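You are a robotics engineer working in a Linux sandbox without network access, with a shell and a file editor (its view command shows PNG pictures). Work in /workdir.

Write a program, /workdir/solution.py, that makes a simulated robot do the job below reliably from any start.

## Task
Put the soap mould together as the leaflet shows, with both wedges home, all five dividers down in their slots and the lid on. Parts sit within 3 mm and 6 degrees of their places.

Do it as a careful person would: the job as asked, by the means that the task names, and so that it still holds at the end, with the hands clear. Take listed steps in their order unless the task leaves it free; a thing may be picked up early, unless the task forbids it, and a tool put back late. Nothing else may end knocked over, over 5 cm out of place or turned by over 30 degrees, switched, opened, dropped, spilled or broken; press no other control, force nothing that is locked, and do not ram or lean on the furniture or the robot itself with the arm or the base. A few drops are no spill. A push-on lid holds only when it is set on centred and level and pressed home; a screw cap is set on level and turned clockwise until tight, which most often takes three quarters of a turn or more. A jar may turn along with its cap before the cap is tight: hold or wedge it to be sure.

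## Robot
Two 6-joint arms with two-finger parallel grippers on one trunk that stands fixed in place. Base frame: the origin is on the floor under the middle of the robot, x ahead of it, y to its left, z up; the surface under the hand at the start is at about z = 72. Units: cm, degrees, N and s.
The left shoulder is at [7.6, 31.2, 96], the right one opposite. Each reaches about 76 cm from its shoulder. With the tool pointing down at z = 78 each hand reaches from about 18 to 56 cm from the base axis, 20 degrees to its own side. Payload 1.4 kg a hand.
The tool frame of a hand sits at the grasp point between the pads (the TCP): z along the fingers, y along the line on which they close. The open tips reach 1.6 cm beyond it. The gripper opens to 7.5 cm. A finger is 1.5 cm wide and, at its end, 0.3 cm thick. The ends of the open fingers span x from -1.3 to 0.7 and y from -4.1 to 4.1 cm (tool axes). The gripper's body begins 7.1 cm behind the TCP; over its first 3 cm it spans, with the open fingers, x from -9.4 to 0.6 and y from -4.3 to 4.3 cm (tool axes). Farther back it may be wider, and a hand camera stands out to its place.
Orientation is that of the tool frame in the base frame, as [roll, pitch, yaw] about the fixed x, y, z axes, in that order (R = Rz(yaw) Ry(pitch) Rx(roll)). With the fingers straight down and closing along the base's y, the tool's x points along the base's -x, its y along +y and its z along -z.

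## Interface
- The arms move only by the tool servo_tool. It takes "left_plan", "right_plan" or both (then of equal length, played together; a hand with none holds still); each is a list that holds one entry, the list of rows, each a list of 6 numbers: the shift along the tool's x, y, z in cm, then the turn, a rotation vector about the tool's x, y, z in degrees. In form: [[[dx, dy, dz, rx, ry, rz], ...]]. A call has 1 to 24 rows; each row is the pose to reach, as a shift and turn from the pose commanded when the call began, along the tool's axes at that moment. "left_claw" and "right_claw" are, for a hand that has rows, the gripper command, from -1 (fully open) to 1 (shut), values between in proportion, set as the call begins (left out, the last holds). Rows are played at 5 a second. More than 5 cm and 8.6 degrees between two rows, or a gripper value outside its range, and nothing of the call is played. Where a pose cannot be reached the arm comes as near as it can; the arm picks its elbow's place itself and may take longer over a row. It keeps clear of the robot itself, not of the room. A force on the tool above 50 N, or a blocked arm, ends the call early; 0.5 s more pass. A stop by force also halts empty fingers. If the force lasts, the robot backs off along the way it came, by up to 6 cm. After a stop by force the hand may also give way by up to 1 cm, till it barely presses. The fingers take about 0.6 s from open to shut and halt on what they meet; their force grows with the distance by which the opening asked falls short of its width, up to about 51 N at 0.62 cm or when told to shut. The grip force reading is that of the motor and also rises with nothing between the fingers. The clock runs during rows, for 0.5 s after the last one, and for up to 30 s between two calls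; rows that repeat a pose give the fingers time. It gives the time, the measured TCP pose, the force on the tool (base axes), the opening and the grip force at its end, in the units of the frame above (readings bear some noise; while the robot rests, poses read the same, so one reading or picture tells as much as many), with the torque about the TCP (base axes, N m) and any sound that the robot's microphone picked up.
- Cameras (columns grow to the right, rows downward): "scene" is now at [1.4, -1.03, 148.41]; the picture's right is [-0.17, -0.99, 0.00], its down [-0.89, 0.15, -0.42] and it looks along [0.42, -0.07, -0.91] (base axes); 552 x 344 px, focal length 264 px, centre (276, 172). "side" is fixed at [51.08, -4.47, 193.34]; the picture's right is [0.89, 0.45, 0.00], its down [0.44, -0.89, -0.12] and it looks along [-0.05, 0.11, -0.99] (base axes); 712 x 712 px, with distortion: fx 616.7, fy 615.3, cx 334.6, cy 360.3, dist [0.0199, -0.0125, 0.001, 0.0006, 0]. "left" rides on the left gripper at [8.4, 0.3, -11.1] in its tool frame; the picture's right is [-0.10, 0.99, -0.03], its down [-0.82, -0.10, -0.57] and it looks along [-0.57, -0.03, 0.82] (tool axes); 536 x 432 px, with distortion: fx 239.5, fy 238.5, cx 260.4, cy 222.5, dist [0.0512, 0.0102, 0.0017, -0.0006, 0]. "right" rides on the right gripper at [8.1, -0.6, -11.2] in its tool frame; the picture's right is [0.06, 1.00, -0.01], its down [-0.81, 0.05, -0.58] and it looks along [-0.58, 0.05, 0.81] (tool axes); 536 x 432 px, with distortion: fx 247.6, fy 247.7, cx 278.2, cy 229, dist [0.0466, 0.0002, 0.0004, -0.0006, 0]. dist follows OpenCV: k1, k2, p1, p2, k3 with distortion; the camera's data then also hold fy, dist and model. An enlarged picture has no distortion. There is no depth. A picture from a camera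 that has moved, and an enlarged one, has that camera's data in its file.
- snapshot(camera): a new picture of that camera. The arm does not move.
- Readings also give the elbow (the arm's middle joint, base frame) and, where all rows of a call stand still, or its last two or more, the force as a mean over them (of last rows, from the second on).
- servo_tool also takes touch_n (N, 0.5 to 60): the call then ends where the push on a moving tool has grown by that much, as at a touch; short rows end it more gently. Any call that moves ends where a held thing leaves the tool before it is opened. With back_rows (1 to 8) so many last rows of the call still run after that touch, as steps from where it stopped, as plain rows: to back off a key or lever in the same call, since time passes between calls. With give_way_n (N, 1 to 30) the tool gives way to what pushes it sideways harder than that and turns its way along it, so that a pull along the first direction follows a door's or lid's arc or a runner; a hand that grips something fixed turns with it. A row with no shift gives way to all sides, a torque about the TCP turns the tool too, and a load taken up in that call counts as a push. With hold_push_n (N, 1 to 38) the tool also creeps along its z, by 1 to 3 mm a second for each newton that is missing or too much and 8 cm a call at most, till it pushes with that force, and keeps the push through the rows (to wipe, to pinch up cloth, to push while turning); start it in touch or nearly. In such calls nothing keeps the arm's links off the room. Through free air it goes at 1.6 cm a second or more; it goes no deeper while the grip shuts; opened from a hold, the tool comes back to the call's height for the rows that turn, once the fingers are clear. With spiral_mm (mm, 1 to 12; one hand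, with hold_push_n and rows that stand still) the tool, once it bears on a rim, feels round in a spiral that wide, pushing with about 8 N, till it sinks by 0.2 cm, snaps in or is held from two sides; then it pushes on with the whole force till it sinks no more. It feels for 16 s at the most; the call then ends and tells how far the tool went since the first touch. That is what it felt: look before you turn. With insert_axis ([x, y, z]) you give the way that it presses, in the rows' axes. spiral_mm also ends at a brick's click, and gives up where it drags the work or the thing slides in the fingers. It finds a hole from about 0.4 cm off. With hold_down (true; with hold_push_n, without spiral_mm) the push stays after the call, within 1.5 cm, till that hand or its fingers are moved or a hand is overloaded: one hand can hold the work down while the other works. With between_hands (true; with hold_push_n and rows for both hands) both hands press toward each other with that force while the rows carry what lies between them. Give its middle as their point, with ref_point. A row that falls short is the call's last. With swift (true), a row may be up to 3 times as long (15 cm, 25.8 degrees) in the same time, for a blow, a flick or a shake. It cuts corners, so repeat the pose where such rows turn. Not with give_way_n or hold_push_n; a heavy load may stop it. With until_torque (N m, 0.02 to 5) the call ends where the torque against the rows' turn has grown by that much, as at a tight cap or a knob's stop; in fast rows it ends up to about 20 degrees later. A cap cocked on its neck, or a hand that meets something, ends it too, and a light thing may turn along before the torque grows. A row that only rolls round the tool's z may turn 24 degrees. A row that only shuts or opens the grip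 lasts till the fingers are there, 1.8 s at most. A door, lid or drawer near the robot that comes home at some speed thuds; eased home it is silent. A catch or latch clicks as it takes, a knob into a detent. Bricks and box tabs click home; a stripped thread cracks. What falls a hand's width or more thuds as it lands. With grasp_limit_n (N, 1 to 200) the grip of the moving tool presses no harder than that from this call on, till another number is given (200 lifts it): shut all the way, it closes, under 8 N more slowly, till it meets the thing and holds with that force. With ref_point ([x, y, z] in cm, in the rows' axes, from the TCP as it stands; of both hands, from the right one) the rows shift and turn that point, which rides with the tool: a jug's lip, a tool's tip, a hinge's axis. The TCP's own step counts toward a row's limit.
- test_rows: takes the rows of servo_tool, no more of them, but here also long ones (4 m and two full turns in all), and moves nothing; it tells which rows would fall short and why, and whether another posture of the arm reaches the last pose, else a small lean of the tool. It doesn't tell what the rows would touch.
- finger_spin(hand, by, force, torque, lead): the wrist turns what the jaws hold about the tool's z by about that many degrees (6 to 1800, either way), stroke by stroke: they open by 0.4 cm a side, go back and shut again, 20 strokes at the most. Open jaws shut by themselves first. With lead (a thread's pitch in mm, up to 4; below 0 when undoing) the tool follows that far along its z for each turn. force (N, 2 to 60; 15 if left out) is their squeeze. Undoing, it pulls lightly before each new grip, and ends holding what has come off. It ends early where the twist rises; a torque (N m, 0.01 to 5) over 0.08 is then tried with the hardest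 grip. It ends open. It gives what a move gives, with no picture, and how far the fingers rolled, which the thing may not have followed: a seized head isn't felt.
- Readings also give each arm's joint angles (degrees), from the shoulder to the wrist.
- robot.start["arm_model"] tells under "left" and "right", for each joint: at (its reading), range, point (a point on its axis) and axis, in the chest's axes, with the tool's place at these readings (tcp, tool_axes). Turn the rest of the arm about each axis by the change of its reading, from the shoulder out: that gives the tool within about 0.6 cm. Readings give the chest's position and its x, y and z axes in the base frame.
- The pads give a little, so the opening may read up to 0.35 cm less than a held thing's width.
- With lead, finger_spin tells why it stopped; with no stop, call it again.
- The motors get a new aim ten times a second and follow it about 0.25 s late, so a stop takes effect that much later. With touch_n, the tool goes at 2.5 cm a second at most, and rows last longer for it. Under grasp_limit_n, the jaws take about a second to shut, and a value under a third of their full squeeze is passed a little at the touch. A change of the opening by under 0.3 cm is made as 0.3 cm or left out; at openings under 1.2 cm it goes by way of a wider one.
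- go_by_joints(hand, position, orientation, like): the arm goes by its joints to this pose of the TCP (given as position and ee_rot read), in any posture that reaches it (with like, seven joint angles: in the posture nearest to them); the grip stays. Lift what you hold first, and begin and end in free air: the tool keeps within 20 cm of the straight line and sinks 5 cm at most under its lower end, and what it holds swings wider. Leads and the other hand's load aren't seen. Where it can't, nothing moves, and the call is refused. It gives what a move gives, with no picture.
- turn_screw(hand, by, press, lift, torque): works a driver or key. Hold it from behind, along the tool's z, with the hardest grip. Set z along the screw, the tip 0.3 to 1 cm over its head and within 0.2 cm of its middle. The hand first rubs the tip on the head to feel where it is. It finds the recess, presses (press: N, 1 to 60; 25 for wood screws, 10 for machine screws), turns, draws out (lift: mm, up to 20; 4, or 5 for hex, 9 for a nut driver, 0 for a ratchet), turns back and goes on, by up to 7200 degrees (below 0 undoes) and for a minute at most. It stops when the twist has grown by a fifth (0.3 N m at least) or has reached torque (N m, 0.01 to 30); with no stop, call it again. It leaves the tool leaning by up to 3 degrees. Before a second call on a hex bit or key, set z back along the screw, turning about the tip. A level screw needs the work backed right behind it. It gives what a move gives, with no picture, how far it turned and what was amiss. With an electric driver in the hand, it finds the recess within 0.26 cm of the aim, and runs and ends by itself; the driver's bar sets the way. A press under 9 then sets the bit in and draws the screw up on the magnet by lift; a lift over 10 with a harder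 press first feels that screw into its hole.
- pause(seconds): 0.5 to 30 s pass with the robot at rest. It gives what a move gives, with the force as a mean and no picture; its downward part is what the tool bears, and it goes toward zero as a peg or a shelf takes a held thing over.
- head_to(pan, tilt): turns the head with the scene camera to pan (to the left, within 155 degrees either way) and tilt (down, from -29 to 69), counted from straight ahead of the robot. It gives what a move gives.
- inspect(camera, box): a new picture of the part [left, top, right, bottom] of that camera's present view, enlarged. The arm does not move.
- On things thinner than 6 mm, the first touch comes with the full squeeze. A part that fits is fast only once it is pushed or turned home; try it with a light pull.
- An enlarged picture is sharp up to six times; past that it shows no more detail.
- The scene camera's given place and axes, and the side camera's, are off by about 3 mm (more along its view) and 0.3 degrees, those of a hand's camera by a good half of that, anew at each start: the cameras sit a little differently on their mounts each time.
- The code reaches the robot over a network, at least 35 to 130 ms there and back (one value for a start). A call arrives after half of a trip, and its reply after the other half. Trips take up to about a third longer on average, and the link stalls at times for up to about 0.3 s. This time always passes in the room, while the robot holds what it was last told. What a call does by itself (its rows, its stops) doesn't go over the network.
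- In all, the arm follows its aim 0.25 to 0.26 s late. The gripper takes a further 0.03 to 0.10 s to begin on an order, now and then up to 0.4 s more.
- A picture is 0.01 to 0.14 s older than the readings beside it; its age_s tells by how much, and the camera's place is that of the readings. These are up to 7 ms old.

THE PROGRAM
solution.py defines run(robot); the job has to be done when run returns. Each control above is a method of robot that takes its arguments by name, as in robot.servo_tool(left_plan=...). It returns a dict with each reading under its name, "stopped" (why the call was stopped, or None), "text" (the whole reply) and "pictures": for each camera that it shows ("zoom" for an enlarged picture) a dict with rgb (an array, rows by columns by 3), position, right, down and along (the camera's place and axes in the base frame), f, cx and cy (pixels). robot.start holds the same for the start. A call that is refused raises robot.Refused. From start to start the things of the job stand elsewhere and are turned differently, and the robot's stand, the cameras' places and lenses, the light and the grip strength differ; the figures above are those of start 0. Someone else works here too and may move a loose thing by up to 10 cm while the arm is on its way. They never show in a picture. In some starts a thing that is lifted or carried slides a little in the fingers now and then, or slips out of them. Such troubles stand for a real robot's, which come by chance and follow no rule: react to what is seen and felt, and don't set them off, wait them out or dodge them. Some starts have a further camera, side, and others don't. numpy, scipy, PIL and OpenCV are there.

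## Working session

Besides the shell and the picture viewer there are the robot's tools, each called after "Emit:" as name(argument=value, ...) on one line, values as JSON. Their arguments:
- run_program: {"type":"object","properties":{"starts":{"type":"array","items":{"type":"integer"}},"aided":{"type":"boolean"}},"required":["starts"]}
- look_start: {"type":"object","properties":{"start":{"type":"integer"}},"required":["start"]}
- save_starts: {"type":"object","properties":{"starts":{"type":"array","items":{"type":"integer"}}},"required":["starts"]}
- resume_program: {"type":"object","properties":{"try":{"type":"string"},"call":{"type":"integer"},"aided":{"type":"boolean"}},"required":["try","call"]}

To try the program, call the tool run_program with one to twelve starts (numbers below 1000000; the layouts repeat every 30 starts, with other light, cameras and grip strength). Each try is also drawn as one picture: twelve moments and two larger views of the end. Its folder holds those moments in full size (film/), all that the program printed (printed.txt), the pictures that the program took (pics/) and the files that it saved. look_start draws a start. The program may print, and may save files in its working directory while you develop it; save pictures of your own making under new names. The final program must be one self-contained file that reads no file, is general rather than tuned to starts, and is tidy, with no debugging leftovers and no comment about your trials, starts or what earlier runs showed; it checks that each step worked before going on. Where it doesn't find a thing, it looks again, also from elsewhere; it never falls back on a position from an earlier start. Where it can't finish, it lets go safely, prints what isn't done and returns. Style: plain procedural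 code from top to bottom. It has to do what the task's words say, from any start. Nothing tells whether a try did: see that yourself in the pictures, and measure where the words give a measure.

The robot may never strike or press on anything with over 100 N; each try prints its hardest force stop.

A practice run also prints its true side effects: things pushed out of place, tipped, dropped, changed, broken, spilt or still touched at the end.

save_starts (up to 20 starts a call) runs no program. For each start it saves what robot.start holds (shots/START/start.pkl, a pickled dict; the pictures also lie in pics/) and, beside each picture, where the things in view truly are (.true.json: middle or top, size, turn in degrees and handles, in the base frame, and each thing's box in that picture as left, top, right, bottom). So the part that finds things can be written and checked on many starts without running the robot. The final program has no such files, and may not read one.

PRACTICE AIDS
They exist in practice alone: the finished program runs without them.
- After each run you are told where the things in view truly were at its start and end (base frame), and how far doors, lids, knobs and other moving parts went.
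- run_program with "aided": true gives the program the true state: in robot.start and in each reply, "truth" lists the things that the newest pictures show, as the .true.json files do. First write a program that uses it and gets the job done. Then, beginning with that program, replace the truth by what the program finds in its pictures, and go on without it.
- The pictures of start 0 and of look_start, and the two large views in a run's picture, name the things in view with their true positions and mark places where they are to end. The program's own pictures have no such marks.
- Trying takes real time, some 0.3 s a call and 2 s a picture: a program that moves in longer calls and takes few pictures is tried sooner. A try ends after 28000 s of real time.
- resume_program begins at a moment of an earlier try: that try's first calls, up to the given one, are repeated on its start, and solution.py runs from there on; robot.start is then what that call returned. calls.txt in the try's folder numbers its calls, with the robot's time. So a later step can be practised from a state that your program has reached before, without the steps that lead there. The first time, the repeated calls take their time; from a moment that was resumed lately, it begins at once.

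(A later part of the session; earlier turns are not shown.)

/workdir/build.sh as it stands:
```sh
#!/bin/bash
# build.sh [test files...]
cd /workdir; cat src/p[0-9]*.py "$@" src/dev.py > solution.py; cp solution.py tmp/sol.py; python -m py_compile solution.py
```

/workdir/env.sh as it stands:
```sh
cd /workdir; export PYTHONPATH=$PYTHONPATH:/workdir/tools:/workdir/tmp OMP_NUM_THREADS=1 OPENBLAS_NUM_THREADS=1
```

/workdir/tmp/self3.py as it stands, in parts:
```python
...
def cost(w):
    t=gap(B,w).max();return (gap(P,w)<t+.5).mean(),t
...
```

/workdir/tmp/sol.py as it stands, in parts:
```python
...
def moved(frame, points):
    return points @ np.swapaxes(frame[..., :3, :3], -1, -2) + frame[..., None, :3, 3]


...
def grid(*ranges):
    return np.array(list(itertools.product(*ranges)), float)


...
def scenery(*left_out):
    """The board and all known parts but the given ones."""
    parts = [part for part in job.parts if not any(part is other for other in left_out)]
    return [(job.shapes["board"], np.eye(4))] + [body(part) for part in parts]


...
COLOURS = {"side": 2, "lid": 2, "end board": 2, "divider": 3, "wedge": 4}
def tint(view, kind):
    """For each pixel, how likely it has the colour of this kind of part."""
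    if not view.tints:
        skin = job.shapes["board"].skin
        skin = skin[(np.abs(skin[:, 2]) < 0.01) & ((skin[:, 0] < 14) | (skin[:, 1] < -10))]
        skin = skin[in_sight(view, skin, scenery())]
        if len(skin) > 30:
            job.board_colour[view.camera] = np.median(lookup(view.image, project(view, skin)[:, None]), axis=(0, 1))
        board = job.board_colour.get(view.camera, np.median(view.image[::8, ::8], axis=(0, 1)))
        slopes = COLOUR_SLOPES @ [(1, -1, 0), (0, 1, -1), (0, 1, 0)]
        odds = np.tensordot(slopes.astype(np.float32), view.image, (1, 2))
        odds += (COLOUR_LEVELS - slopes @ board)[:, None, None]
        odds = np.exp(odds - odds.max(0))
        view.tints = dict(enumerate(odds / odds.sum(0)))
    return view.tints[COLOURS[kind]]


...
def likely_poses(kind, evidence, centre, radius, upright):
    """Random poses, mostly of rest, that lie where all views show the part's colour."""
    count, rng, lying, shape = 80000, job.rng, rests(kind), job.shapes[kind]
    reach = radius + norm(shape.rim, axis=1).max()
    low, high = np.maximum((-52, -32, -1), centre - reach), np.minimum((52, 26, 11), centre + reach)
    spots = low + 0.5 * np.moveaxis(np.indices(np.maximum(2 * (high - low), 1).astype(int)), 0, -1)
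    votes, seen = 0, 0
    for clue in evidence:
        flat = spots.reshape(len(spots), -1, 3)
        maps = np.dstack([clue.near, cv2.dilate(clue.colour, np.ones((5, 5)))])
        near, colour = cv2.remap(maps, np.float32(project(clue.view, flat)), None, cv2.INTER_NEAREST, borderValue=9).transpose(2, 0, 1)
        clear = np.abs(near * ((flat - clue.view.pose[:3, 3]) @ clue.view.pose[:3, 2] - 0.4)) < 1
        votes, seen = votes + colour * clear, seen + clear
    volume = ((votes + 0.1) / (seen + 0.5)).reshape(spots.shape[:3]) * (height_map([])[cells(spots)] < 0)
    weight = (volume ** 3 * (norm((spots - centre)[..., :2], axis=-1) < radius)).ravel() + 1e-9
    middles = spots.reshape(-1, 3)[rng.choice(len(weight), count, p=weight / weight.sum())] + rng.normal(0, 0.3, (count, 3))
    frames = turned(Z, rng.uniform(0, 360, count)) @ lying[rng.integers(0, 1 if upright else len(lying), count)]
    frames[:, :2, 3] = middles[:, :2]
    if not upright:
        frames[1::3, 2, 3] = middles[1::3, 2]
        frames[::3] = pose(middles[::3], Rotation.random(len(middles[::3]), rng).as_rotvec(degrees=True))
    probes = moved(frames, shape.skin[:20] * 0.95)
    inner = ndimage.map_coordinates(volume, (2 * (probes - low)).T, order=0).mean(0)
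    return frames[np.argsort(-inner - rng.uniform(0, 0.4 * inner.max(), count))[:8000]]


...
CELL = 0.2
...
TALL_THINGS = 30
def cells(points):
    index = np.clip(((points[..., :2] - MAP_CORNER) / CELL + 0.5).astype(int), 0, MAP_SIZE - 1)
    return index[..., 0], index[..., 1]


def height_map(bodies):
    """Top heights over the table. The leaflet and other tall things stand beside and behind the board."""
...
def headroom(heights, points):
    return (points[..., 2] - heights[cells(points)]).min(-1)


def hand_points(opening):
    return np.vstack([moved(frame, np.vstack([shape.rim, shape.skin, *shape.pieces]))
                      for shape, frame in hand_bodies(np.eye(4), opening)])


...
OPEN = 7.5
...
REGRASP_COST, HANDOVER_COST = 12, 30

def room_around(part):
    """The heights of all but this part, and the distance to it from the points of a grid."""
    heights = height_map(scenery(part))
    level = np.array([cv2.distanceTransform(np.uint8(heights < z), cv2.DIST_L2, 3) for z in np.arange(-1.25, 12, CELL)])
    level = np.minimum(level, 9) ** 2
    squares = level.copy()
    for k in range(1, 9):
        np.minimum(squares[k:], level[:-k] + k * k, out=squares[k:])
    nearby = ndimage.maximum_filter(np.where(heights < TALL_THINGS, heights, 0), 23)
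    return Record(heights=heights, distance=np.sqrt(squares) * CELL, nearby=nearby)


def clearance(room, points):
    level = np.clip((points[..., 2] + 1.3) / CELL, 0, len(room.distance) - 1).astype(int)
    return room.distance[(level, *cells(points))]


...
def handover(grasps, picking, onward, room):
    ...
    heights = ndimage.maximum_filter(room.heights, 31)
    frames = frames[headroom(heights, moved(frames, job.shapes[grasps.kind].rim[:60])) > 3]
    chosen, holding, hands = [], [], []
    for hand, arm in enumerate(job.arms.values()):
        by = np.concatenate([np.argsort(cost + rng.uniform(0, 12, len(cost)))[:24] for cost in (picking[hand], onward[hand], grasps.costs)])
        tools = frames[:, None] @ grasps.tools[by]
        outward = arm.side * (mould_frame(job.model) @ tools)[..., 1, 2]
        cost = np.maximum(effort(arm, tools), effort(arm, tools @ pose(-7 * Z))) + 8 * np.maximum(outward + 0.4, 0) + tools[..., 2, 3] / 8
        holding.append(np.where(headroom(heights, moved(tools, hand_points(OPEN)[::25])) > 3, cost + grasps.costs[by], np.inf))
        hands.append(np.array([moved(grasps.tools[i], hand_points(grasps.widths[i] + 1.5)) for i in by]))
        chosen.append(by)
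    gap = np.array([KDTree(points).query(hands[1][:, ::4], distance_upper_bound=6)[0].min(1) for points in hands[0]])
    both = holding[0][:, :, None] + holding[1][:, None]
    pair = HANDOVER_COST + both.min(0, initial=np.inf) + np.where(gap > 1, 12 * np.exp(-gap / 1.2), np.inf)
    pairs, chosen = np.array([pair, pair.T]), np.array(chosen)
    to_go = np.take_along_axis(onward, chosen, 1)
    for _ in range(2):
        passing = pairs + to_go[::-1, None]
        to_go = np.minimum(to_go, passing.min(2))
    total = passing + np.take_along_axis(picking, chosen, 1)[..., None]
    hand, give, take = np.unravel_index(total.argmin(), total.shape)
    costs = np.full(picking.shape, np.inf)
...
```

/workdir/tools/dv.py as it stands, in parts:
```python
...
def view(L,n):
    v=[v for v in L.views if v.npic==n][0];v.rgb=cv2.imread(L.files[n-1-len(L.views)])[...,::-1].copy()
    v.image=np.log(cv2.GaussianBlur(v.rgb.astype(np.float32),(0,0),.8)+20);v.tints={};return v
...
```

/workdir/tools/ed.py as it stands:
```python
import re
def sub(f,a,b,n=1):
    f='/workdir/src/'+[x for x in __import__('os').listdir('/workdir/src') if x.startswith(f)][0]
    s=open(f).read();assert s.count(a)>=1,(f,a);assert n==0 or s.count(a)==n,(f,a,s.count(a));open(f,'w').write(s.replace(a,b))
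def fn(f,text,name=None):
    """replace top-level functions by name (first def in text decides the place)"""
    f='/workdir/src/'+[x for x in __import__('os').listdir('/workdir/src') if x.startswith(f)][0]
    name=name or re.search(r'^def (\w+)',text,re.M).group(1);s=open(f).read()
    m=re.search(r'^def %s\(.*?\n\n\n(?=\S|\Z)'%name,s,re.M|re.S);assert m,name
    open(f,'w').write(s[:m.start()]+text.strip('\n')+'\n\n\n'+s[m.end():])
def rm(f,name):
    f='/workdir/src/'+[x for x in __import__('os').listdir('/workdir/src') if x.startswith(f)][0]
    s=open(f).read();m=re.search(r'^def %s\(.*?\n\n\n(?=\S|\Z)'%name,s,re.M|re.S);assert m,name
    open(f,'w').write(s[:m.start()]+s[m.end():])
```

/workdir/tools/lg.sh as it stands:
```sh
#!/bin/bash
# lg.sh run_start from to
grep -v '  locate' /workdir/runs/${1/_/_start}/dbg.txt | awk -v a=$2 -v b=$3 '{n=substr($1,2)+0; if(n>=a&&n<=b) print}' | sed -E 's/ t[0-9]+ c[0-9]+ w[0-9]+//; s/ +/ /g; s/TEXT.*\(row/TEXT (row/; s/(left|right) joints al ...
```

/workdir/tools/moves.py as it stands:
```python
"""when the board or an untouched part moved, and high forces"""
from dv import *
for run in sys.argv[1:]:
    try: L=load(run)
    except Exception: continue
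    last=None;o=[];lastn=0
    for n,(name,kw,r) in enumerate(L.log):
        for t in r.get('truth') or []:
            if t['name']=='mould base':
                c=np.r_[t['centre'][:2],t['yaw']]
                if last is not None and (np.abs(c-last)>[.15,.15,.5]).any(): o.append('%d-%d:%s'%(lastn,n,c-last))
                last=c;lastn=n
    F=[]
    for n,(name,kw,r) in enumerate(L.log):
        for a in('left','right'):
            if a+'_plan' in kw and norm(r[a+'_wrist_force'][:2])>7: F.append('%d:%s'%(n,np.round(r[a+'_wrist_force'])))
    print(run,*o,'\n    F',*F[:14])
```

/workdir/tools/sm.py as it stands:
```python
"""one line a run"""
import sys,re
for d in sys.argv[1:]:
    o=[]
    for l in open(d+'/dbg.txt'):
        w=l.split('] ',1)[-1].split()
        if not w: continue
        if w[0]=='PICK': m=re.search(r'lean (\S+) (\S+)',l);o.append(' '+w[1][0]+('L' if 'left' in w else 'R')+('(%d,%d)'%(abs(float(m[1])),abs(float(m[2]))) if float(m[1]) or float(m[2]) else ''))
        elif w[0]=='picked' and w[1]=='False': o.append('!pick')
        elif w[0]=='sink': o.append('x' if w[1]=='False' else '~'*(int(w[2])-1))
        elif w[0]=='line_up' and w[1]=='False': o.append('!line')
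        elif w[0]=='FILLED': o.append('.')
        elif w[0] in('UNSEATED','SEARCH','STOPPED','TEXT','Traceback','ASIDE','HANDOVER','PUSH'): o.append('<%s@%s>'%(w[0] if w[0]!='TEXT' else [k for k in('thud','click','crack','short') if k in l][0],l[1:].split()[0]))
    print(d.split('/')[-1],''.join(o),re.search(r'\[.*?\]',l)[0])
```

Emit:
run_program(starts=[34,44,45,47,41], aided=true)

```text
start 34: the program ran to its end; ended at 138 s after 80 calls; force stops 0; side effects: none; picture: runs/018_start34/film.png
truly, at the start (base frame, cm): slotted side middle [63.5, 5.9, 71.6], turned 78.0 degrees; slotted side middle [57.7, 7.1, 71.6], turned 78.0 degrees; end board middle [48.8, 15.7, 71.0], turned 78.0 degrees; end board middle [47.6, 10.4, 71.0], turned 78.0 degrees; divider middle [36.8, -36.1, 71.0], turned 74.0 degrees; divider middle [35.3, -38.8, 71.0], turned 78.0 degrees; divider middle [33.6, -41.4, 71.0], turned 78.0 degrees; divider middle [32.2, -45.3, 71.0], turned 91.0 degrees; divider middle [32.2, -49.4, 71.0], turned 70.0 degrees; wedge middle [40.9, -16.5, 69.2], turned -41.0 degrees; wedge middle [52.2, 4.3, 69.2], turned 165.0 degrees; mould lid middle [54.0, -44.0, 70.5], turned -175.0 degrees; mould board middle [47.4, -18.7, 69.5], turned -102.0 degrees; mould base middle [53.2, -20.0, 70.8], turned -102.0 degrees
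truly, at the end (base frame, cm): slotted side middle [63.5, 5.9, 71.6], turned 78.0 degrees; slotted side middle [58.2, -21.1, 74.0], turned -102.0 degrees; end board middle [48.8, 15.7, 71.0], turned 78.0 degrees; end board middle [47.7, 10.4, 71.0], turned 78.0 degrees; divider middle [36.8, -36.1, 71.0], turned 74.0 degrees; divider middle [35.3, -38.8, 71.0], turned 78.0 degrees; divider middle [33.6, -41.4, 71.0], turned 78.0 degrees; divider middle [32.2, -45.3, 71.0], turned 91.0 degrees; divider middle [32.2, -49.4, 71.0], turned 70.0 degrees; wedge middle [40.9, -16.5, 69.2], turned -41.0 degrees; wedge middle [52.2, 4.3, 69.2], turned 165.0 degrees; mould lid middle [54.0, -44.0, 70.5], turned -175.0 degrees; mould base middle [53.2, -20.0, 70.8], turned -102.0 degrees; mould board middle [47.4, -18.7, 69.5], turned -102.0 degrees; cotton bud box middle [65.5, 30.7, 72.2], turned 80.0 degrees; teal t-shirt middle [85.1, -37.0, 70.6], its own corners (two of the hem, then the upper outer ends) [[92.8, -37.8, 67.6], [86.6, -38.2, 67.6], [84.8, -27.6, 67.5], [89.9, -45.3, 67.5]], the middle of its top edge [78.1, -31.8, 68.1], 20% lying open
A step with the side was broken off: min() iterable argument is empty
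 18)
    ~~~~~~^^^^^^^^^^^^^^^^^^^
  File "solution.py", line 1505, in review
    assign_places()
    ~~~~~~~~~~~~~^^
  File "solution.py", line 1946, in g
    s=before(*a,**k) if before else None
      ~~~~~~^^^^^^^^
  File "solution.py", line 1970, in <lambda>
    _wrap('assign_places',lambda:[(p,p.place,min((np.array(misfit(p,q)) for q in job.places if q.kind==p.kind),key=lambda m:m[0])) for p in job.parts],_assigned)
                                             ~~~^^^^^^^^^^^^^^^^^^^^^^^^^^^^^^^^^^^^^^^^^^^^^^^^^^^^^^^^^^^^^^^^^^^^^^^^^^^^^^^^^
ValueError: min() iterable argument is empty

start 44: the program ran to its end; ended at 165 s after 92 calls; force stops 0; side effects: none; picture: runs/018_start44/film.png
truly, at the start (base frame, cm): slotted side middle [64.5, 3.6, 74.6], turned 79.0 degrees; slotted side middle [59.3, 6.7, 74.6], turned 79.0 degrees; end board middle [49.1, 10.5, 74.0], turned 81.0 degrees; end board middle [49.5, 7.4, 74.0], turned 79.0 degrees; divider middle [41.1, -33.9, 74.0], turned 80.0 degrees; divider middle [39.2, -39.1, 74.0], turned 79.0 degrees; divider middle [37.8, -41.0, 74.0], turned 76.0 degrees; divider middle [36.1, -48.6, 74.0], turned 72.0 degrees; divider middle [34.2, -51.6, 74.0], turned 64.0 degrees; wedge middle [52.0, 1.6, 72.5], turned -59.0 degrees; wedge middle [43.2, -19.9, 72.5], turned -177.0 degrees; mould lid middle [60.7, -47.6, 73.4], turned 100.0 degrees; mould board middle [50.0, -20.0, 72.4], turned -101.0 degrees; mould base middle [55.6, -21.0, 73.7], turned -101.0 degrees
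truly, at the end (base frame, cm): slotted side middle [64.6, 3.6, 74.6], turned 79.0 degrees; slotted side middle [60.0, -22.2, 76.8], turned -101.0 degrees; end board middle [49.1, 10.5, 74.0], turned 81.0 degrees; end board middle [49.5, 7.4, 74.0], turned 79.0 degrees; divider middle [41.1, -33.9, 74.0], turned 79.0 degrees; divider middle [39.2, -39.1, 74.0], turned 79.0 degrees; divider middle [37.8, -41.0, 74.0], turned 76.0 degrees; divider middle [36.2, -48.6, 74.0], turned 72.0 degrees; divider middle [34.2, -51.5, 74.0], turned 64.0 degrees; wedge middle [52.0, 1.6, 72.5], turned -59.0 degrees; wedge middle [43.3, -19.9, 72.5], turned -177.0 degrees; mould lid middle [60.7, -47.7, 73.4], turned 100.0 degrees; mould base middle [55.7, -21.1, 73.7], turned -101.0 degrees; mould board middle [50.0, -20.0, 72.4], turned -101.0 degrees; teal t-shirt middle [90.0, -38.0, 73.5], its own corners (two of the hem, then the upper outer ends) [[97.8, -38.5, 70.4], [91.6, -39.0, 70.4], [89.5, -28.6, 70.4], [95.1, -46.0, 70.4]], the middle of its top edge [82.9, -32.9, 70.9], 20% lying open
A step with the side was broken off: min() iterable argument is empty
 18)
    ~~~~~~^^^^^^^^^^^^^^^^^^^
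  File "solution.py", line 1505, in review
    assign_places()
    ~~~~~~~~~~~~~^^
  File "solution.py", line 1946, in g
    s=before(*a,**k) if before else None
      ~~~~~~^^^^^^^^
  File "solution.py", line 1970, in <lambda>
    _wrap('assign_places',lambda:[(p,p.place,min((np.array(misfit(p,q)) for q in job.places if q.kind==p.kind),key=lambda m:m[0])) for p in job.parts],_assigned)
                                             ~~~^^^^^^^^^^^^^^^^^^^^^^^^^^^^^^^^^^^^^^^^^^^^^^^^^^^^^^^^^^^^^^^^^^^^^^^^^^^^^^^^^
ValueError: min() iterable argument is empty

start 45: the program ran to its end; ended at 200 s after 127 calls; force stops 0; side effects: none; picture: runs/018_start45/film.png
truly, at the start (base frame, cm): slotted side middle [66.2, 8.2, 73.0], turned 85.0 degrees; slotted side middle [60.5, 8.7, 73.0], turned 85.0 degrees; end board middle [51.2, 15.8, 72.4], turned 85.0 degrees; end board middle [50.7, 10.6, 72.4], turned 85.0 degrees; divider middle [47.3, -31.8, 72.4], turned 92.0 degrees; divider middle [42.3, -38.1, 72.4], turned 75.0 degrees; divider middle [44.4, -41.3, 72.4], turned 85.0 degrees; divider middle [44.7, -46.6, 72.4], turned 87.0 degrees; divider middle [43.6, -49.2, 72.4], turned 85.0 degrees; wedge middle [49.6, -11.3, 70.8], turned 124.0 degrees; wedge middle [49.2, -1.2, 72.1], turned -95.0 degrees; mould lid middle [64.4, -52.6, 71.5], turned -7.0 degrees; roll-on deodorant middle [63.1, 30.9, 73.9], turned -171.0 degrees
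truly, at the end (base frame, cm): slotted side middle [66.2, 8.2, 73.0], turned 85.0 degrees; slotted side middle [64.1, -17.9, 74.6], turned -95.0 degrees; end board middle [51.2, 15.8, 72.4], turned 85.0 degrees; end board middle [50.7, 10.6, 72.4], turned 85.0 degrees; divider middle [47.3, -31.8, 72.4], turned 92.0 degrees; divider middle [42.3, -38.1, 72.4], turned 75.0 degrees; divider middle [44.4, -41.3, 72.4], turned 85.0 degrees; divider middle [44.7, -46.6, 72.4], turned 87.0 degrees; divider middle [43.6, -49.2, 72.4], turned 85.0 degrees; wedge middle [49.6, -11.3, 70.8], turned 125.0 degrees; wedge middle [49.2, -1.2, 72.1], turned -95.0 degrees; mould lid middle [64.4, -52.6, 71.5], turned -7.0 degrees; mould base middle [59.6, -17.5, 72.1], turned -95.0 degrees; mould board middle [53.8, -16.9, 70.7], turned -95.0 degrees; body wash flask middle [84.1, -13.8, 74.3], turned 165.0 degrees; roll-on deodorant middle [63.1, 30.9, 73.9], turned -171.0 degrees
truly, parts that move: brown carton back bottom flap turns from 90 (shut) to 0 (open) degrees: 0 at the start, 0 to 0 on the way, 0 at the end
A step with the side was broken off: min() iterable argument is empty
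 18)
    ~~~~~~^^^^^^^^^^^^^^^^^^^
  File "solution.py", line 1505, in review
    assign_places()
    ~~~~~~~~~~~~~^^
  File "solution.py", line 1946, in g
    s=before(*a,**k) if before else None
      ~~~~~~^^^^^^^^
  File "solution.py", line 1970, in <lambda>
    _wrap('assign_places',lambda:[(p,p.place,min((np.array(misfit(p,q)) for q in job.places if q.kind==p.kind),key=lambda m:m[0])) for p in job.parts],_assigned)
                                             ~~~^^^^^^^^^^^^^^^^^^^^^^^^^^^^^^^^^^^^^^^^^^^^^^^^^^^^^^^^^^^^^^^^^^^^^^^^^^^^^^^^^
ValueError: min() iterable argument is empty

start 47: the program ran to its end; ended at 144 s after 87 calls; force stops 0; side effects: none; picture: runs/018_start47/film.png
truly, at the start (base frame, cm): slotted side middle [64.8, 35.8, 75.3], turned 96.0 degrees; slotted side middle [59.1, 35.2, 75.3], turned 96.0 degrees; end board middle [48.5, 40.3, 74.7], turned 96.0 degrees; end board middle [49.0, 35.1, 74.7], turned 96.0 degrees; divider middle [52.3, -9.2, 74.7], turned 96.0 degrees; divider middle [52.7, -13.1, 74.7], turned 96.0 degrees; divider middle [53.1, -17.1, 74.7], turned 96.0 degrees; divider middle [53.6, -19.1, 74.7], turned 94.0 degrees; divider middle [52.5, -23.8, 74.7], turned 110.0 degrees; wedge middle [52.5, 23.7, 74.4], turned -83.0 degrees; wedge middle [55.2, 31.1, 73.2], turned 96.0 degrees; mould lid middle [77.8, -16.4, 73.9], turned 25.0 degrees; cotton bud box middle [47.7, -43.5, 75.7], turned -42.0 degrees; roll-on deodorant middle [38.2, 63.6, 76.2], turned -75.0 degrees
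truly, at the end (base frame, cm): slotted side middle [64.8, 35.8, 75.3], turned 96.0 degrees; slotted side middle [67.7, 9.7, 76.9], turned -84.0 degrees; end board middle [48.5, 40.3, 74.7], turned 96.0 degrees; end board middle [49.0, 35.1, 74.7], turned 96.0 degrees; divider middle [52.3, -9.2, 74.7], turned 96.0 degrees; divider middle [52.7, -13.1, 74.7], turned 96.0 degrees; divider middle [53.1, -17.1, 74.7], turned 96.0 degrees; divider middle [53.6, -19.1, 74.7], turned 94.0 degrees; divider middle [52.5, -23.8, 74.7], turned 110.0 degrees; wedge middle [52.5, 23.7, 74.4], turned -83.0 degrees; wedge middle [55.2, 31.1, 73.2], turned 96.0 degrees; mould lid middle [77.8, -16.4, 73.9], turned 25.0 degrees; mould board middle [57.6, 8.6, 73.0], turned -84.0 degrees; mould base middle [63.3, 9.2, 74.4], turned -84.0 degrees; cotton bud box middle [47.7, -43.5, 75.7], turned -42.0 degrees
A step with the side was broken off: min() iterable argument is empty
 18)
    ~~~~~~^^^^^^^^^^^^^^^^^^^
  File "solution.py", line 1505, in review
    assign_places()
    ~~~~~~~~~~~~~^^
  File "solution.py", line 1946, in g
    s=before(*a,**k) if before else None
      ~~~~~~^^^^^^^^
  File "solution.py", line 1970, in <lambda>
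    _wrap('assign_places',lambda:[(p,p.place,min((np.array(misfit(p,q)) for q in job.places if q.kind==p.kind),key=lambda m:m[0])) for p in job.parts],_assigned)
                                             ~~~^^^^^^^^^^^^^^^^^^^^^^^^^^^^^^^^^^^^^^^^^^^^^^^^^^^^^^^^^^^^^^^^^^^^^^^^^^^^^^^^^
ValueError: min() iterable argument is empty

start 41: the program ran to its end; ended at 196 s after 118 calls; force stops 0; side effects: none; picture: runs/018_start41/film.png
truly, at the start (base frame, cm): slotted side middle [65.5, 12.5, 78.9], turned 86.0 degrees; slotted side middle [59.9, 12.9, 78.9], turned 86.0 degrees; end board middle [50.5, 19.7, 78.4], turned 86.0 degrees; end board middle [50.1, 14.5, 78.4], turned 86.0 degrees; divider middle [46.4, -27.2, 78.4], turned 74.0 degrees; divider middle [45.1, -34.3, 78.4], turned 92.0 degrees; divider middle [45.2, -36.6, 78.4], turned 86.0 degrees; divider middle [46.8, -39.4, 78.4], turned 85.0 degrees; divider middle [45.1, -42.7, 78.4], turned 82.0 degrees; wedge middle [55.0, 9.1, 77.0], turned 168.0 degrees; wedge middle [47.7, -10.6, 77.0], turned -24.0 degrees; mould lid middle [67.0, -46.5, 77.5], turned 81.0 degrees; mould board middle [53.9, -12.5, 76.8], turned -94.0 degrees; conditioner bottle middle [58.2, 38.8, 83.8], turned 10.0 degrees; mould base middle [59.5, -12.8, 78.1], turned -94.0 degrees
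truly, at the end (base frame, cm): slotted side middle [65.5, 12.5, 78.9], turned 86.0 degrees; slotted side middle [63.9, -13.2, 80.5], turned -94.0 degrees; end board middle [50.5, 19.7, 78.4], turned 86.0 degrees; end board middle [50.2, 14.5, 78.4], turned 86.0 degrees; divider middle [46.4, -27.2, 78.4], turned 74.0 degrees; divider middle [45.1, -34.2, 78.4], turned 92.0 degrees; divider middle [45.2, -36.6, 78.4], turned 86.0 degrees; divider middle [46.8, -39.4, 78.4], turned 85.0 degrees; divider middle [45.2, -42.7, 78.4], turned 82.0 degrees; wedge middle [55.0, 9.1, 77.0], turned 168.0 degrees; wedge middle [47.7, -10.6, 77.0], turned -24.0 degrees; mould lid middle [67.0, -46.5, 77.5], turned 81.0 degrees; mould base middle [59.6, -12.9, 78.1], turned -94.0 degrees; mould board middle [54.0, -12.5, 76.8], turned -94.0 degrees; limescale remover spray bottle middle [80.6, -6.2, 89.0], turned -110.0 degrees; conditioner bottle middle [58.2, 38.8, 83.8], turned 10.0 degrees
A step with the side was broken off: min() iterable argument is empty
 18)
    ~~~~~~^^^^^^^^^^^^^^^^^^^
  File "solution.py", line 1505, in review
    assign_places()
    ~~~~~~~~~~~~~^^
  File "solution.py", line 1946, in g
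    s=before(*a,**k) if before else None
      ~~~~~~^^^^^^^^
  File "solution.py", line 1970, in <lambda>
    _wrap('assign_places',lambda:[(p,p.place,min((np.array(misfit(p,q)) for q in job.places if q.kind==p.kind),key=lambda m:m[0])) for p in job.parts],_assigned)
                                             ~~~^^^^^^^^^^^^^^^^^^^^^^^^^^^^^^^^^^^^^^^^^^^^^^^^^^^^^^^^^^^^^^^^^^^^^^^^^^^^^^^^^
ValueError: min() iterable argument is empty
```

```bash
. /workdir/env.sh; cd /workdir; cat > src/t_sides.py <<'E'


_op = open_places
def open_places():
    r=_op()
    return r if r and r[0].kind=='side' else []
E
python tools/sm.py runs/018_*; python tools/moves.py 018_{34,44,45,47,41}; for s in 34 44 45 41; do echo == $s; tools/lg.sh 018_$s 40 130 | grep -v '^ \|^Trace\|^Value'; done
```

```text
018_start34  sR(24,6)!line<Traceback@69><ASIDE@69><SEARCH@72><Traceback@80><Traceback@raceback> [80 p39 t138 c54 w247]
018_start41  sL(12,0) sR(0,24)<Traceback@110><SEARCH@110><Traceback@118><Traceback@raceback> [118 p53 t195 c56 w316]
018_start44  sR(30,18)~~<Traceback@85><SEARCH@85><Traceback@92><Traceback@raceback> [92 p44 t165 c57 w298]
018_start45  sL(12,0) sR(0,12)~~<Traceback@120><SEARCH@120><Traceback@127><Traceback@raceback> [127 p59 t200 c51 w306]
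018_start47  sL(6,30)<Traceback@80><SEARCH@80><Traceback@87><Traceback@raceback> [87 p41 t144 c47 w244]
018_34 
    F 49:[-6. -5.  1.]
018_44 
    F 42:[-5. -5.  1.]
018_45 
    F
018_47 
    F 71:[-7.  2.  2.]
018_41 
    F
== 34
[42 p22] track side True .85 [ .02 -.01 .01 -.4 .07 -.07] [20, 21, 22]
[46 p24] line_up True 5 [ .1 .04 .11 -.27 .47 -.22]
[56 p25] picked True 1.35
[56 p25] INSERT right -6.0 [. 4.68 4.5 ]
[62 p28] track side True .85 [-.01 -.04 -.42 -.47 -6.35 .06] [26, 27, 28]
[63 p28] line_up False 3 [-.21 .1 .1 .5 -2.33 .77]
[63 p28] insert False 1.35 hold [-.28 .02 -.34 -.48 6.35 .01]
[66 p31] track side True .87 [-.01 -.01 -.01 . -.04 . ] [29, 30, 31]
[69 p34] Traceback (most recent call last):
[69 p34] ASIDE right
[72 p34] SEARCH side [. . 4.]
[80 p39] track side True .82 [ . -1.21 -.88 31.04 2.27 -1.45] [35, 36, 37, 38, 39]
[80 p39] Traceback (most recent call last):
[80 p39] end 568 MB
== 44
[41 p22] track side True .86 [-.01 . -. -.45 .11 .02] [20, 21, 22]
[41 p22] line_up True 3 [ .1 .11 -.19 .23 .08 .03]
[53 p25] track side True .79 [ .18 -.13 -1.03 -.3 -.41 .97] [23, 24, 25]
[58 p28] track side True .77 [-.02 . -.05 -.01 -.33 .01] [26, 27, 28]
[58 p28] picked True 1.27
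[58 p28] INSERT right -42.0 [. 4.41 4.75]
[64 p31] track side True .62 [-.03 .16 -.07 -.32 -1.09 -.82] [29, 30, 31]
[66 p32] line_up True 4 [-.12 .43 -.07 .77 -.09 -.35]
[73 p35] line_up True 3 [-.02 -.25 .07 -.54 .05 -.16]
[76 p35] sink True 3 .81 [-4.9, -.8, 5.9]
[76 p35] insert True 1.27 hold [-.09 -.08 -.05 -.18 1.1 .84]
[85 p39] track side True .9 [-.31 -.04 .58 -.18 3.45 -.12] [36, 37, 38, 39]
[85 p39] Traceback (most recent call last):
[85 p39] SEARCH side [. . 4.]
[92 p44] Traceback (most recent call last):
[92 p44] end 580 MB
== 45
[41 p22] track side True .84 [ .01 -.01 -.01 -.25 -.03 .06] [20, 21, 22]
[51 p27] line_up True 8 [ .13 -.04 .04 .44 .06 -.19]
[63 p30] track side True .71 [-.03 -.15 .09 -.67 -.13 -.6 ] [28, 29, 30]
[63 p30] picked True 1.28
[63 p30] INSERT left 0 [ -9. -17. 3.26]
[67 p32] track side True .89 [.01 .07 .35 .26 .24 .33] [31, 32]
[69 p33] line_up True 3 [-.26 -.08 -.02 -.33 .48 .32]
[72 p34] line_up True 1 [-.15 -.23 -.2 -.65 .14 .16]
[73 p34] sink True 1 .46 [-.7, 1.2, .2]
[73 p34] insert True 1.28 hold [-.15 -.05 -.42 .49 .11 .09]
[78 p36] track side True .82 [-.04 . .12 -.33 -.08 .28] [35, 36]
[79 p36] PICK side right [ -9.04 -17. 3.38] w 1.33 slack 1.4 cost 5.47 lean .0 -12.0 to [. 4.51 4.86]
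[84 p39] track side True .73 [-.03 -.01 -.01 .49 -.32 -.07] [37, 38, 39]
[86 p40] line_up True 4 [-.06 -.11 -.23 -.13 -.26 .12]
[93 p41] picked True 1.28
[93 p41] INSERT right -12.0 [. 4.51 4.86]
[99 p44] track side True .88 [-.09 .1 -.12 .1 4.11 -.12] [42, 43, 44]
[103 p47] track side True .89 [ .01 . -.03 .34 .11 .12] [45, 46, 47]
[103 p47] line_up True 6 [-.11 .16 -.18 .83 .74 .04]
[108 p50] track side True .82 [-.03 -.03 .02 -.42 .16 -.06] [48, 49, 50]
[108 p50] line_up True 3 [-.06 .02 .14 -.45 .36 -.13]
[111 p50] sink True 3 .91 [-.5, .0, 4.4]
[111 p50] insert True 1.28 hold [ .02 -.08 .02 .01 -4.38 .07]
[120 p54] track side True .88 [-.04 -.03 .04 -.14 .07 -.04] [51, 52, 53, 54]
[120 p54] Traceback (most recent call last):
[120 p54] SEARCH side [. . 4.]
[127 p59] Traceback (most recent call last):
[127 p59] end 475 MB
== 41
[43 p22] track side True .84 [ .02 -.01 .03 -.37 .2 .07] [20, 21, 22]
[45 p23] line_up True 4 [-.03 .01 -.07 . .01 -.09]
[57 p26] track side True .87 [ .1 -.03 .85 .28 -.22 .09] [24, 25, 26]
[57 p26] picked True 1.24
[57 p26] INSERT left 0 [ -9. -17. 3.11]
[62 p29] track side True .88 [-.08 -.01 -.33 -.1 1.96 .04] [27, 28, 29]
[64 p30] line_up True 4 [-.02 -.33 -.46 -.37 .62 -.19]
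[67 p31] line_up True 1 [ .02 -.06 .2 .15 .15 -.08]
[68 p31] sink True 1 .41 [.9, -.7, 3.3]
[68 p31] insert True 1.24 hold [-.29 -.05 -.5 -.22 1.75 -.06]
[74 p34] track side True .74 [ .07 -.04 .03 -.29 .21 -.06] [32, 33, 34]
[75 p34] PICK side right [ -8.93 -17.04 3.14] w 1.31 slack 1.4 cost 7.78 lean .0 -24.0 to [. 4.43 4.64]
[80 p37] track side True .79 [-.02 .01 -.08 -.04 -.08 -.08] [35, 36, 37]
[82 p38] line_up True 4 [-.23 .13 -.01 .28 -.14 -.29]
[89 p39] picked True 1.24
[89 p39] INSERT right -24.0 [. 4.43 4.64]
[95 p42] track side True .82 [-.06 -.02 -.44 -.43 .84 -.01] [40, 41, 42]
[97 p43] line_up True 4 [-.21 .33 -.28 .43 .57 .46]
[100 p44] line_up True 1 [-.04 -.15 .2 -.24 .05 -.11]
[101 p44] sink True 1 .67 [-1.4, .4, 3.0]
[101 p44] insert True 1.24 hold [-.04 .01 .46 -.43 -.84 .01]
[110 p48] track side True .93 [-.06 .02 -.01 -.33 .07 -.02] [45, 46, 47, 48]
[110 p48] Traceback (most recent call last):
[110 p48] SEARCH side [. . 4.]
[118 p53] Traceback (most recent call last):
[118 p53] end 481 MB
```

```bash
. /workdir/env.sh; cd /workdir; cat tools/t_plan.py; cat tools/dv.py; ls tools; cat env.sh
```

```text
from dv import *
import io,resource
def show(m):
    t=m.part.pose@m.grasp;u=m.station.pose@m.grasp
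    return '%s%s%.0f'%(m.part.kind[0],m.arm.name[0].upper(),m.cost)+('(%d,%d)'%(abs(m.pick_lean),abs(m.put_lean)) if m.pick_lean or m.put_lean else '')+('w%.1f'%(m.width) if m.part.kind=='wedge' or m.width>4 else '')+('' if m.station.in_mould else '>%s'%('X' if m.station.next_grasp is not None else 'H' if len(m.station.way)==4 else '%d'%np.degrees(np.arccos(m.station.pose[2,2]))))+('x%.0f'%(m.grasp[0,3]+m.grasp[0,2]) if m.pick_lean else '')+('c%.0f'%(t[2,:3]@(8.4,0,-11.1)) if m.part.kind=='lid' else '')
kinds=sys.argv[1]
for r in sys.argv[2:]:
    L=load(r);sol._D.out=io.StringIO();reshape();t=time.time();o=[]
    job.parts=[Record(kind=k,pose=p,place=None,misses=0) for k,p in [v for v in L.views if v.npic==20][0].parts]
    job.grasps={k:grasp_set(k) for k in COUNTS if k[0] in kinds};job.places=make_places()
    for pl in job.places:
        if pl.kind[0] not in kinds:
            p=[p for p in job.parts if p.kind==pl.kind and p.place is None]
            if p: p[0].pose=pl.pose;p[0].place=pl
            continue
        for i in range(5):
            h=holder()
            M=[m for m in(plan(p,pl) for p in ([pl.part] if pl.part else job.parts) if p.kind==pl.kind and p.place is None) if m]
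            if h: h.held=None
            if not M: o.append(pl.kind[0]+'NONE');break
            m=min(M,key=lambda m:m.cost);o.append(show(m));m.part.pose=m.station.pose;pl.part=m.part
            if m.station.next_grasp is not None: a=other_arm(m.arm);a.held=m.part;a.hold=inv(m.station.next_grasp);a.opening=m.station.next_width
            if m.station.in_mould: m.part.place=pl;break
    print(r[-7:],*o,'%.0fs'%(time.time()-t),resource.getrusage(0).ru_maxrss//1000,flush=True)
"""offline helpers: load a run's log and views"""
import glob,pickle,sys,time
from sol import *
import sol
sol._D.out=sys.stdout
def load(run):
    if not run.startswith('/'): run='/workdir/runs/'+run.replace('_','_start') if 'start' not in run else '/workdir/runs/'+run
    L=pickle.load(open(run+'/log.pkl','rb'));job.board_colour={};vars(job).update(vars(L.job))
    for a in job.arms.values(): a.setbacks=[];a.held=None
    L.files=sorted(glob.glob(run+'/pics/*_zoom.png'),key=lambda f:int(f.split('/')[-1].split('_')[0]));L.run=run
    return L
def view(L,n):
    v=[v for v in L.views if v.npic==n][0];v.rgb=cv2.imread(L.files[n-1-len(L.views)])[...,::-1].copy()
    v.image=np.log(cv2.GaussianBlur(v.rgb.astype(np.float32),(0,0),.8)+20);v.tints={};return v
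def overlay(v,parts=None,z=2,robot=False):
    im=cv2.resize((255*(v.rgb/255.)**.8).astype(np.uint8),None,fx=z,fy=z,interpolation=cv2.INTER_CUBIC)
    parts=getattr(v,'parts',[]) if parts is None else parts
    B=[(job.shapes['board'],np.eye(4))]+[(job.shapes[k],p) for k,p in parts]
    for i,b in enumerate(B):
        for p in project(v,outline(v,[b],B,9999)[0]): cv2.circle(im,tuple(np.rint(((p+.5)*z-.5)*16).astype(int).tolist()),10,(0,255,0) if i==0 else(0,120,255),-1,cv2.LINE_AA,4)
    if robot:
        for s,f in v.robot:
            P=project(v,moved(v.pose@f,s.rim))
            for p in P[in_frame(v,P)]: cv2.circle(im,tuple(np.rint(((p+.5)*z-.5)*16).astype(int).tolist()),10,(255,0,255),-1,cv2.LINE_AA,4)
    cv2.putText(im,'%d %s %.2f'%(v.npic,v.camera,getattr(v,'share',0)),(4,18),0,.6,(255,255,0),2)
    return im
def sheet(ims,cols,out='/workdir/tmp/a.png'):
    H=max(i.shape[0] for i in ims);W=max(i.shape[1] for i in ims);M=np.zeros((-(-len(ims)//cols)*H,cols*W,3),np.uint8)
    for k,i in enumerate(ims): M[k//cols*H:k//cols*H+i.shape[0],k%cols*W:k%cols*W+i.shape[1]]=i
    cv2.imwrite(out,M[...,::-1])
if __name__=='__main__':
    L=load(sys.argv[1]);z=float(sys.argv[2]);ns=sys.argv[3:]
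    sheet([overlay(view(L,int(n.strip('r'))),z=z) if n[-1]!='r' else cv2.resize(view(L,int(n[:-1])).rgb,None,fx=z,fy=z) for n in ns],min(len(ns),int(3.1/z)))
KN={'slotted side':'side','end board':'end board','divider':'divider','wedge':'wedge','mould lid':'lid'}
def truth(L,tr=None):
    """true parts as (kind, centre in mould frame, yaw, tilt)"""
    al=[t for _,_,r in L.log for t in r.get('truth') or []];b=[t for t in al if t['name']=='mould base'][0]
    yaw=b['yaw'];k=b['size'][0]/23.2;c=np.r_[b['centre'][:2],b['foot_top_z'][0]]
    d=np.mean([t['centre'] for t in L.log[0][2]['truth'] if t['name']=='slotted side'],0)-c;y2=np.degrees(np.arctan2(d[1],d[0])-np.arctan2(1.45,-26.6))
    if abs(y2-yaw)<.7: yaw=y2
    I=inv(pose(c,yaw*Z))
    return [(KN[t['name']],moved(I,np.array([t['centre']]))[0],(t['yaw']-yaw+180)%360-180,t.get('tilt',0)) for t in(tr or L.log[0][2]['truth']) if t['name'] in KN]
def reshape():
    sc=job.scale;make_shapes();job.scale=sc
    for s in job.shapes.values(): stretch(s,sc)
armfit.py
ba.py
ba_init.py
ba_run.py
ba_show.py
backlash.py
calls.py
colfit.py
colstat.py
common.py
contact.py
d_hunt.py
dv.py
ed.py
fine.py
layouts.py
lg.sh
locstat.py
mont.py
moves.py
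r_hunt.py
rect.py
rel.py
slides.py
sm.py
summ.py
t_hunt.py
t_plan.py
t_seat.py
topview.py
trk.py
v_hunt.py
cd /workdir; export PYTHONPATH=$PYTHONPATH:/workdir/tools:/workdir/tmp OMP_NUM_THREADS=1 OPENBLAS_NUM_THREADS=1
```

```bash
. /workdir/env.sh; python - <<'E'
from ed import *
fn('p9a','''def room_around(part):
    """The heights of all but this part, and the squared distance to it in cells from the points of a grid."""
    heights = height_map(scenery(part))
    layers = (cv2.distanceTransform(np.uint8(heights < z), cv2.DIST_L2, 3) for z in np.arange(-1.25, 12, CELL))
    level = np.array([np.uint8(np.minimum(layer, 9) ** 2 + 0.5) for layer in layers])
    squares = level.copy()
    for k in range(1, 9):
        np.minimum(squares[k:], level[:-k] + k * k, out=squares[k:])
    nearby = ndimage.maximum_filter(np.where(heights < TALL_THINGS, heights, 0), 23)
    return Record(heights=heights, squares=squares, nearby=nearby)
''')
fn('p9a','''def clearance(room, points):
    level = np.clip((points[..., 2] + 1.3) / CELL, 0, len(room.squares) - 1).astype(int)
    return CELL * np.sqrt(room.squares[(level, *cells(points))], dtype=float)
''')
sub('p9a','''        holding.append(np.where(headroom(heights, moved(tools, hand_points(OPEN)[::25])) > 3, cost + grasps.costs[by], np.inf))
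''','''        reached = cost < np.inf
        reached[reached] = headroom(heights, moved(tools[reached], hand_points(OPEN)[::25])) > 3
        holding.append(np.where(reached, cost + grasps.costs[by], np.inf))
''')
sub('p9a','''    both = holding[0][:, :, None] + holding[1][:, None]
    pair = HANDOVER_COST + both.min(0, initial=np.inf) + np.where''','''    both = np.array([(cost[:, None] + holding[1]).min(0, initial=np.inf) for cost in holding[0].T])
    pair = HANDOVER_COST + both + np.where''')
sub('p6','''    probes = moved(frames, shape.skin[:20] * 0.95)
    inner = ndimage.map_coordinates(volume, (2 * (probes - low)).T, order=0).mean(0)
''','''    probes = (frames[:, :3] @ np.append(0.95 * point, 1) for point in shape.skin[:20])
    inner = sum(ndimage.map_coordinates(volume, 2 * (probe - low).T, order=0) for probe in probes)
''')
sub('p6','''    if not view.tints:
''','''    if COLOURS[kind] not in view.tints:
''')
sub('p6','''        view.tints = dict(enumerate(odds / odds.sum(0)))
''','''        view.tints = {COLOURS[kind]: odds[COLOURS[kind]] / odds.sum(0)}
''')
E
./build.sh; python tools/t_mem.py 018_34
```

```text
base 80
load peak 5 kept 4 rss 90 max 89 0.0s
shapes peak 43 kept 1 rss 110 max 148 0.9s
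views peak 60 kept 57 rss 168 max 168 0.2s
[array([536, 434]), array([536, 434]), array([536, 434]), array([552, 344]), array([536, 434])]
locate peak 12 kept 0 rss 181 max 181 0.1s
calib peak 0 kept 0 rss 182 max 182 0.1s
hunt peak 161 kept 10 rss 274 max 333 3.8s
grasp side peak 2 kept 0 rss 274 max 333 0.1s
grasp lid peak 7 kept 0 rss 274 max 333 0.1s
grasp end board peak 1 kept 0 rss 274 max 333 0.1s
grasp wedge peak 4 kept 0 rss 274 max 333 0.1s
grasp divider peak 1 kept 0 rss 274 max 333 0.1s
{'side': 2296, 'lid': 1118, 'end board': 1444, 'wedge': 2259, 'divider': 1444}
room peak 32 kept 12 rss 274 max 333 0.1s
plan side peak 32 kept 0 rss 274 max 333 1.2s
    25.649423736227615
plan side peak 94 kept 0 rss 257 max 333 2.2s
    55.47181575041317
plan end board peak 32 kept 0 rss 267 max 333 0.2s
    12.922148107105116
plan end board peak 32 kept 0 rss 267 max 333 0.2s
    10.682170212041747
plan wedge peak 75 kept 0 rss 237 max 333 1.6s
    22.20122837250787
plan wedge peak 32 kept 0 rss 267 max 333 0.2s
    6.983651659897892
plan divider peak 32 kept 0 rss 267 max 333 0.2s
    5.878586631310666
plan divider peak 32 kept 0 rss 267 max 333 0.2s
    5.0525935656151315
plan divider peak 32 kept 0 rss 267 max 333 0.2s
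    4.812651040994235
plan divider peak 32 kept 0 rss 267 max 333 0.2s
    4.642834282168561
plan divider peak 32 kept 0 rss 267 max 333 0.2s
    4.6396473173549015
plan lid peak 32 kept 0 rss 267 max 333 0.2s
    0.4016268581161144
viewpoint peak 35 kept 0 rss 274 max 333 0.1s
park peak 50 kept 0 rss 237 max 333 0.0s
1010
```

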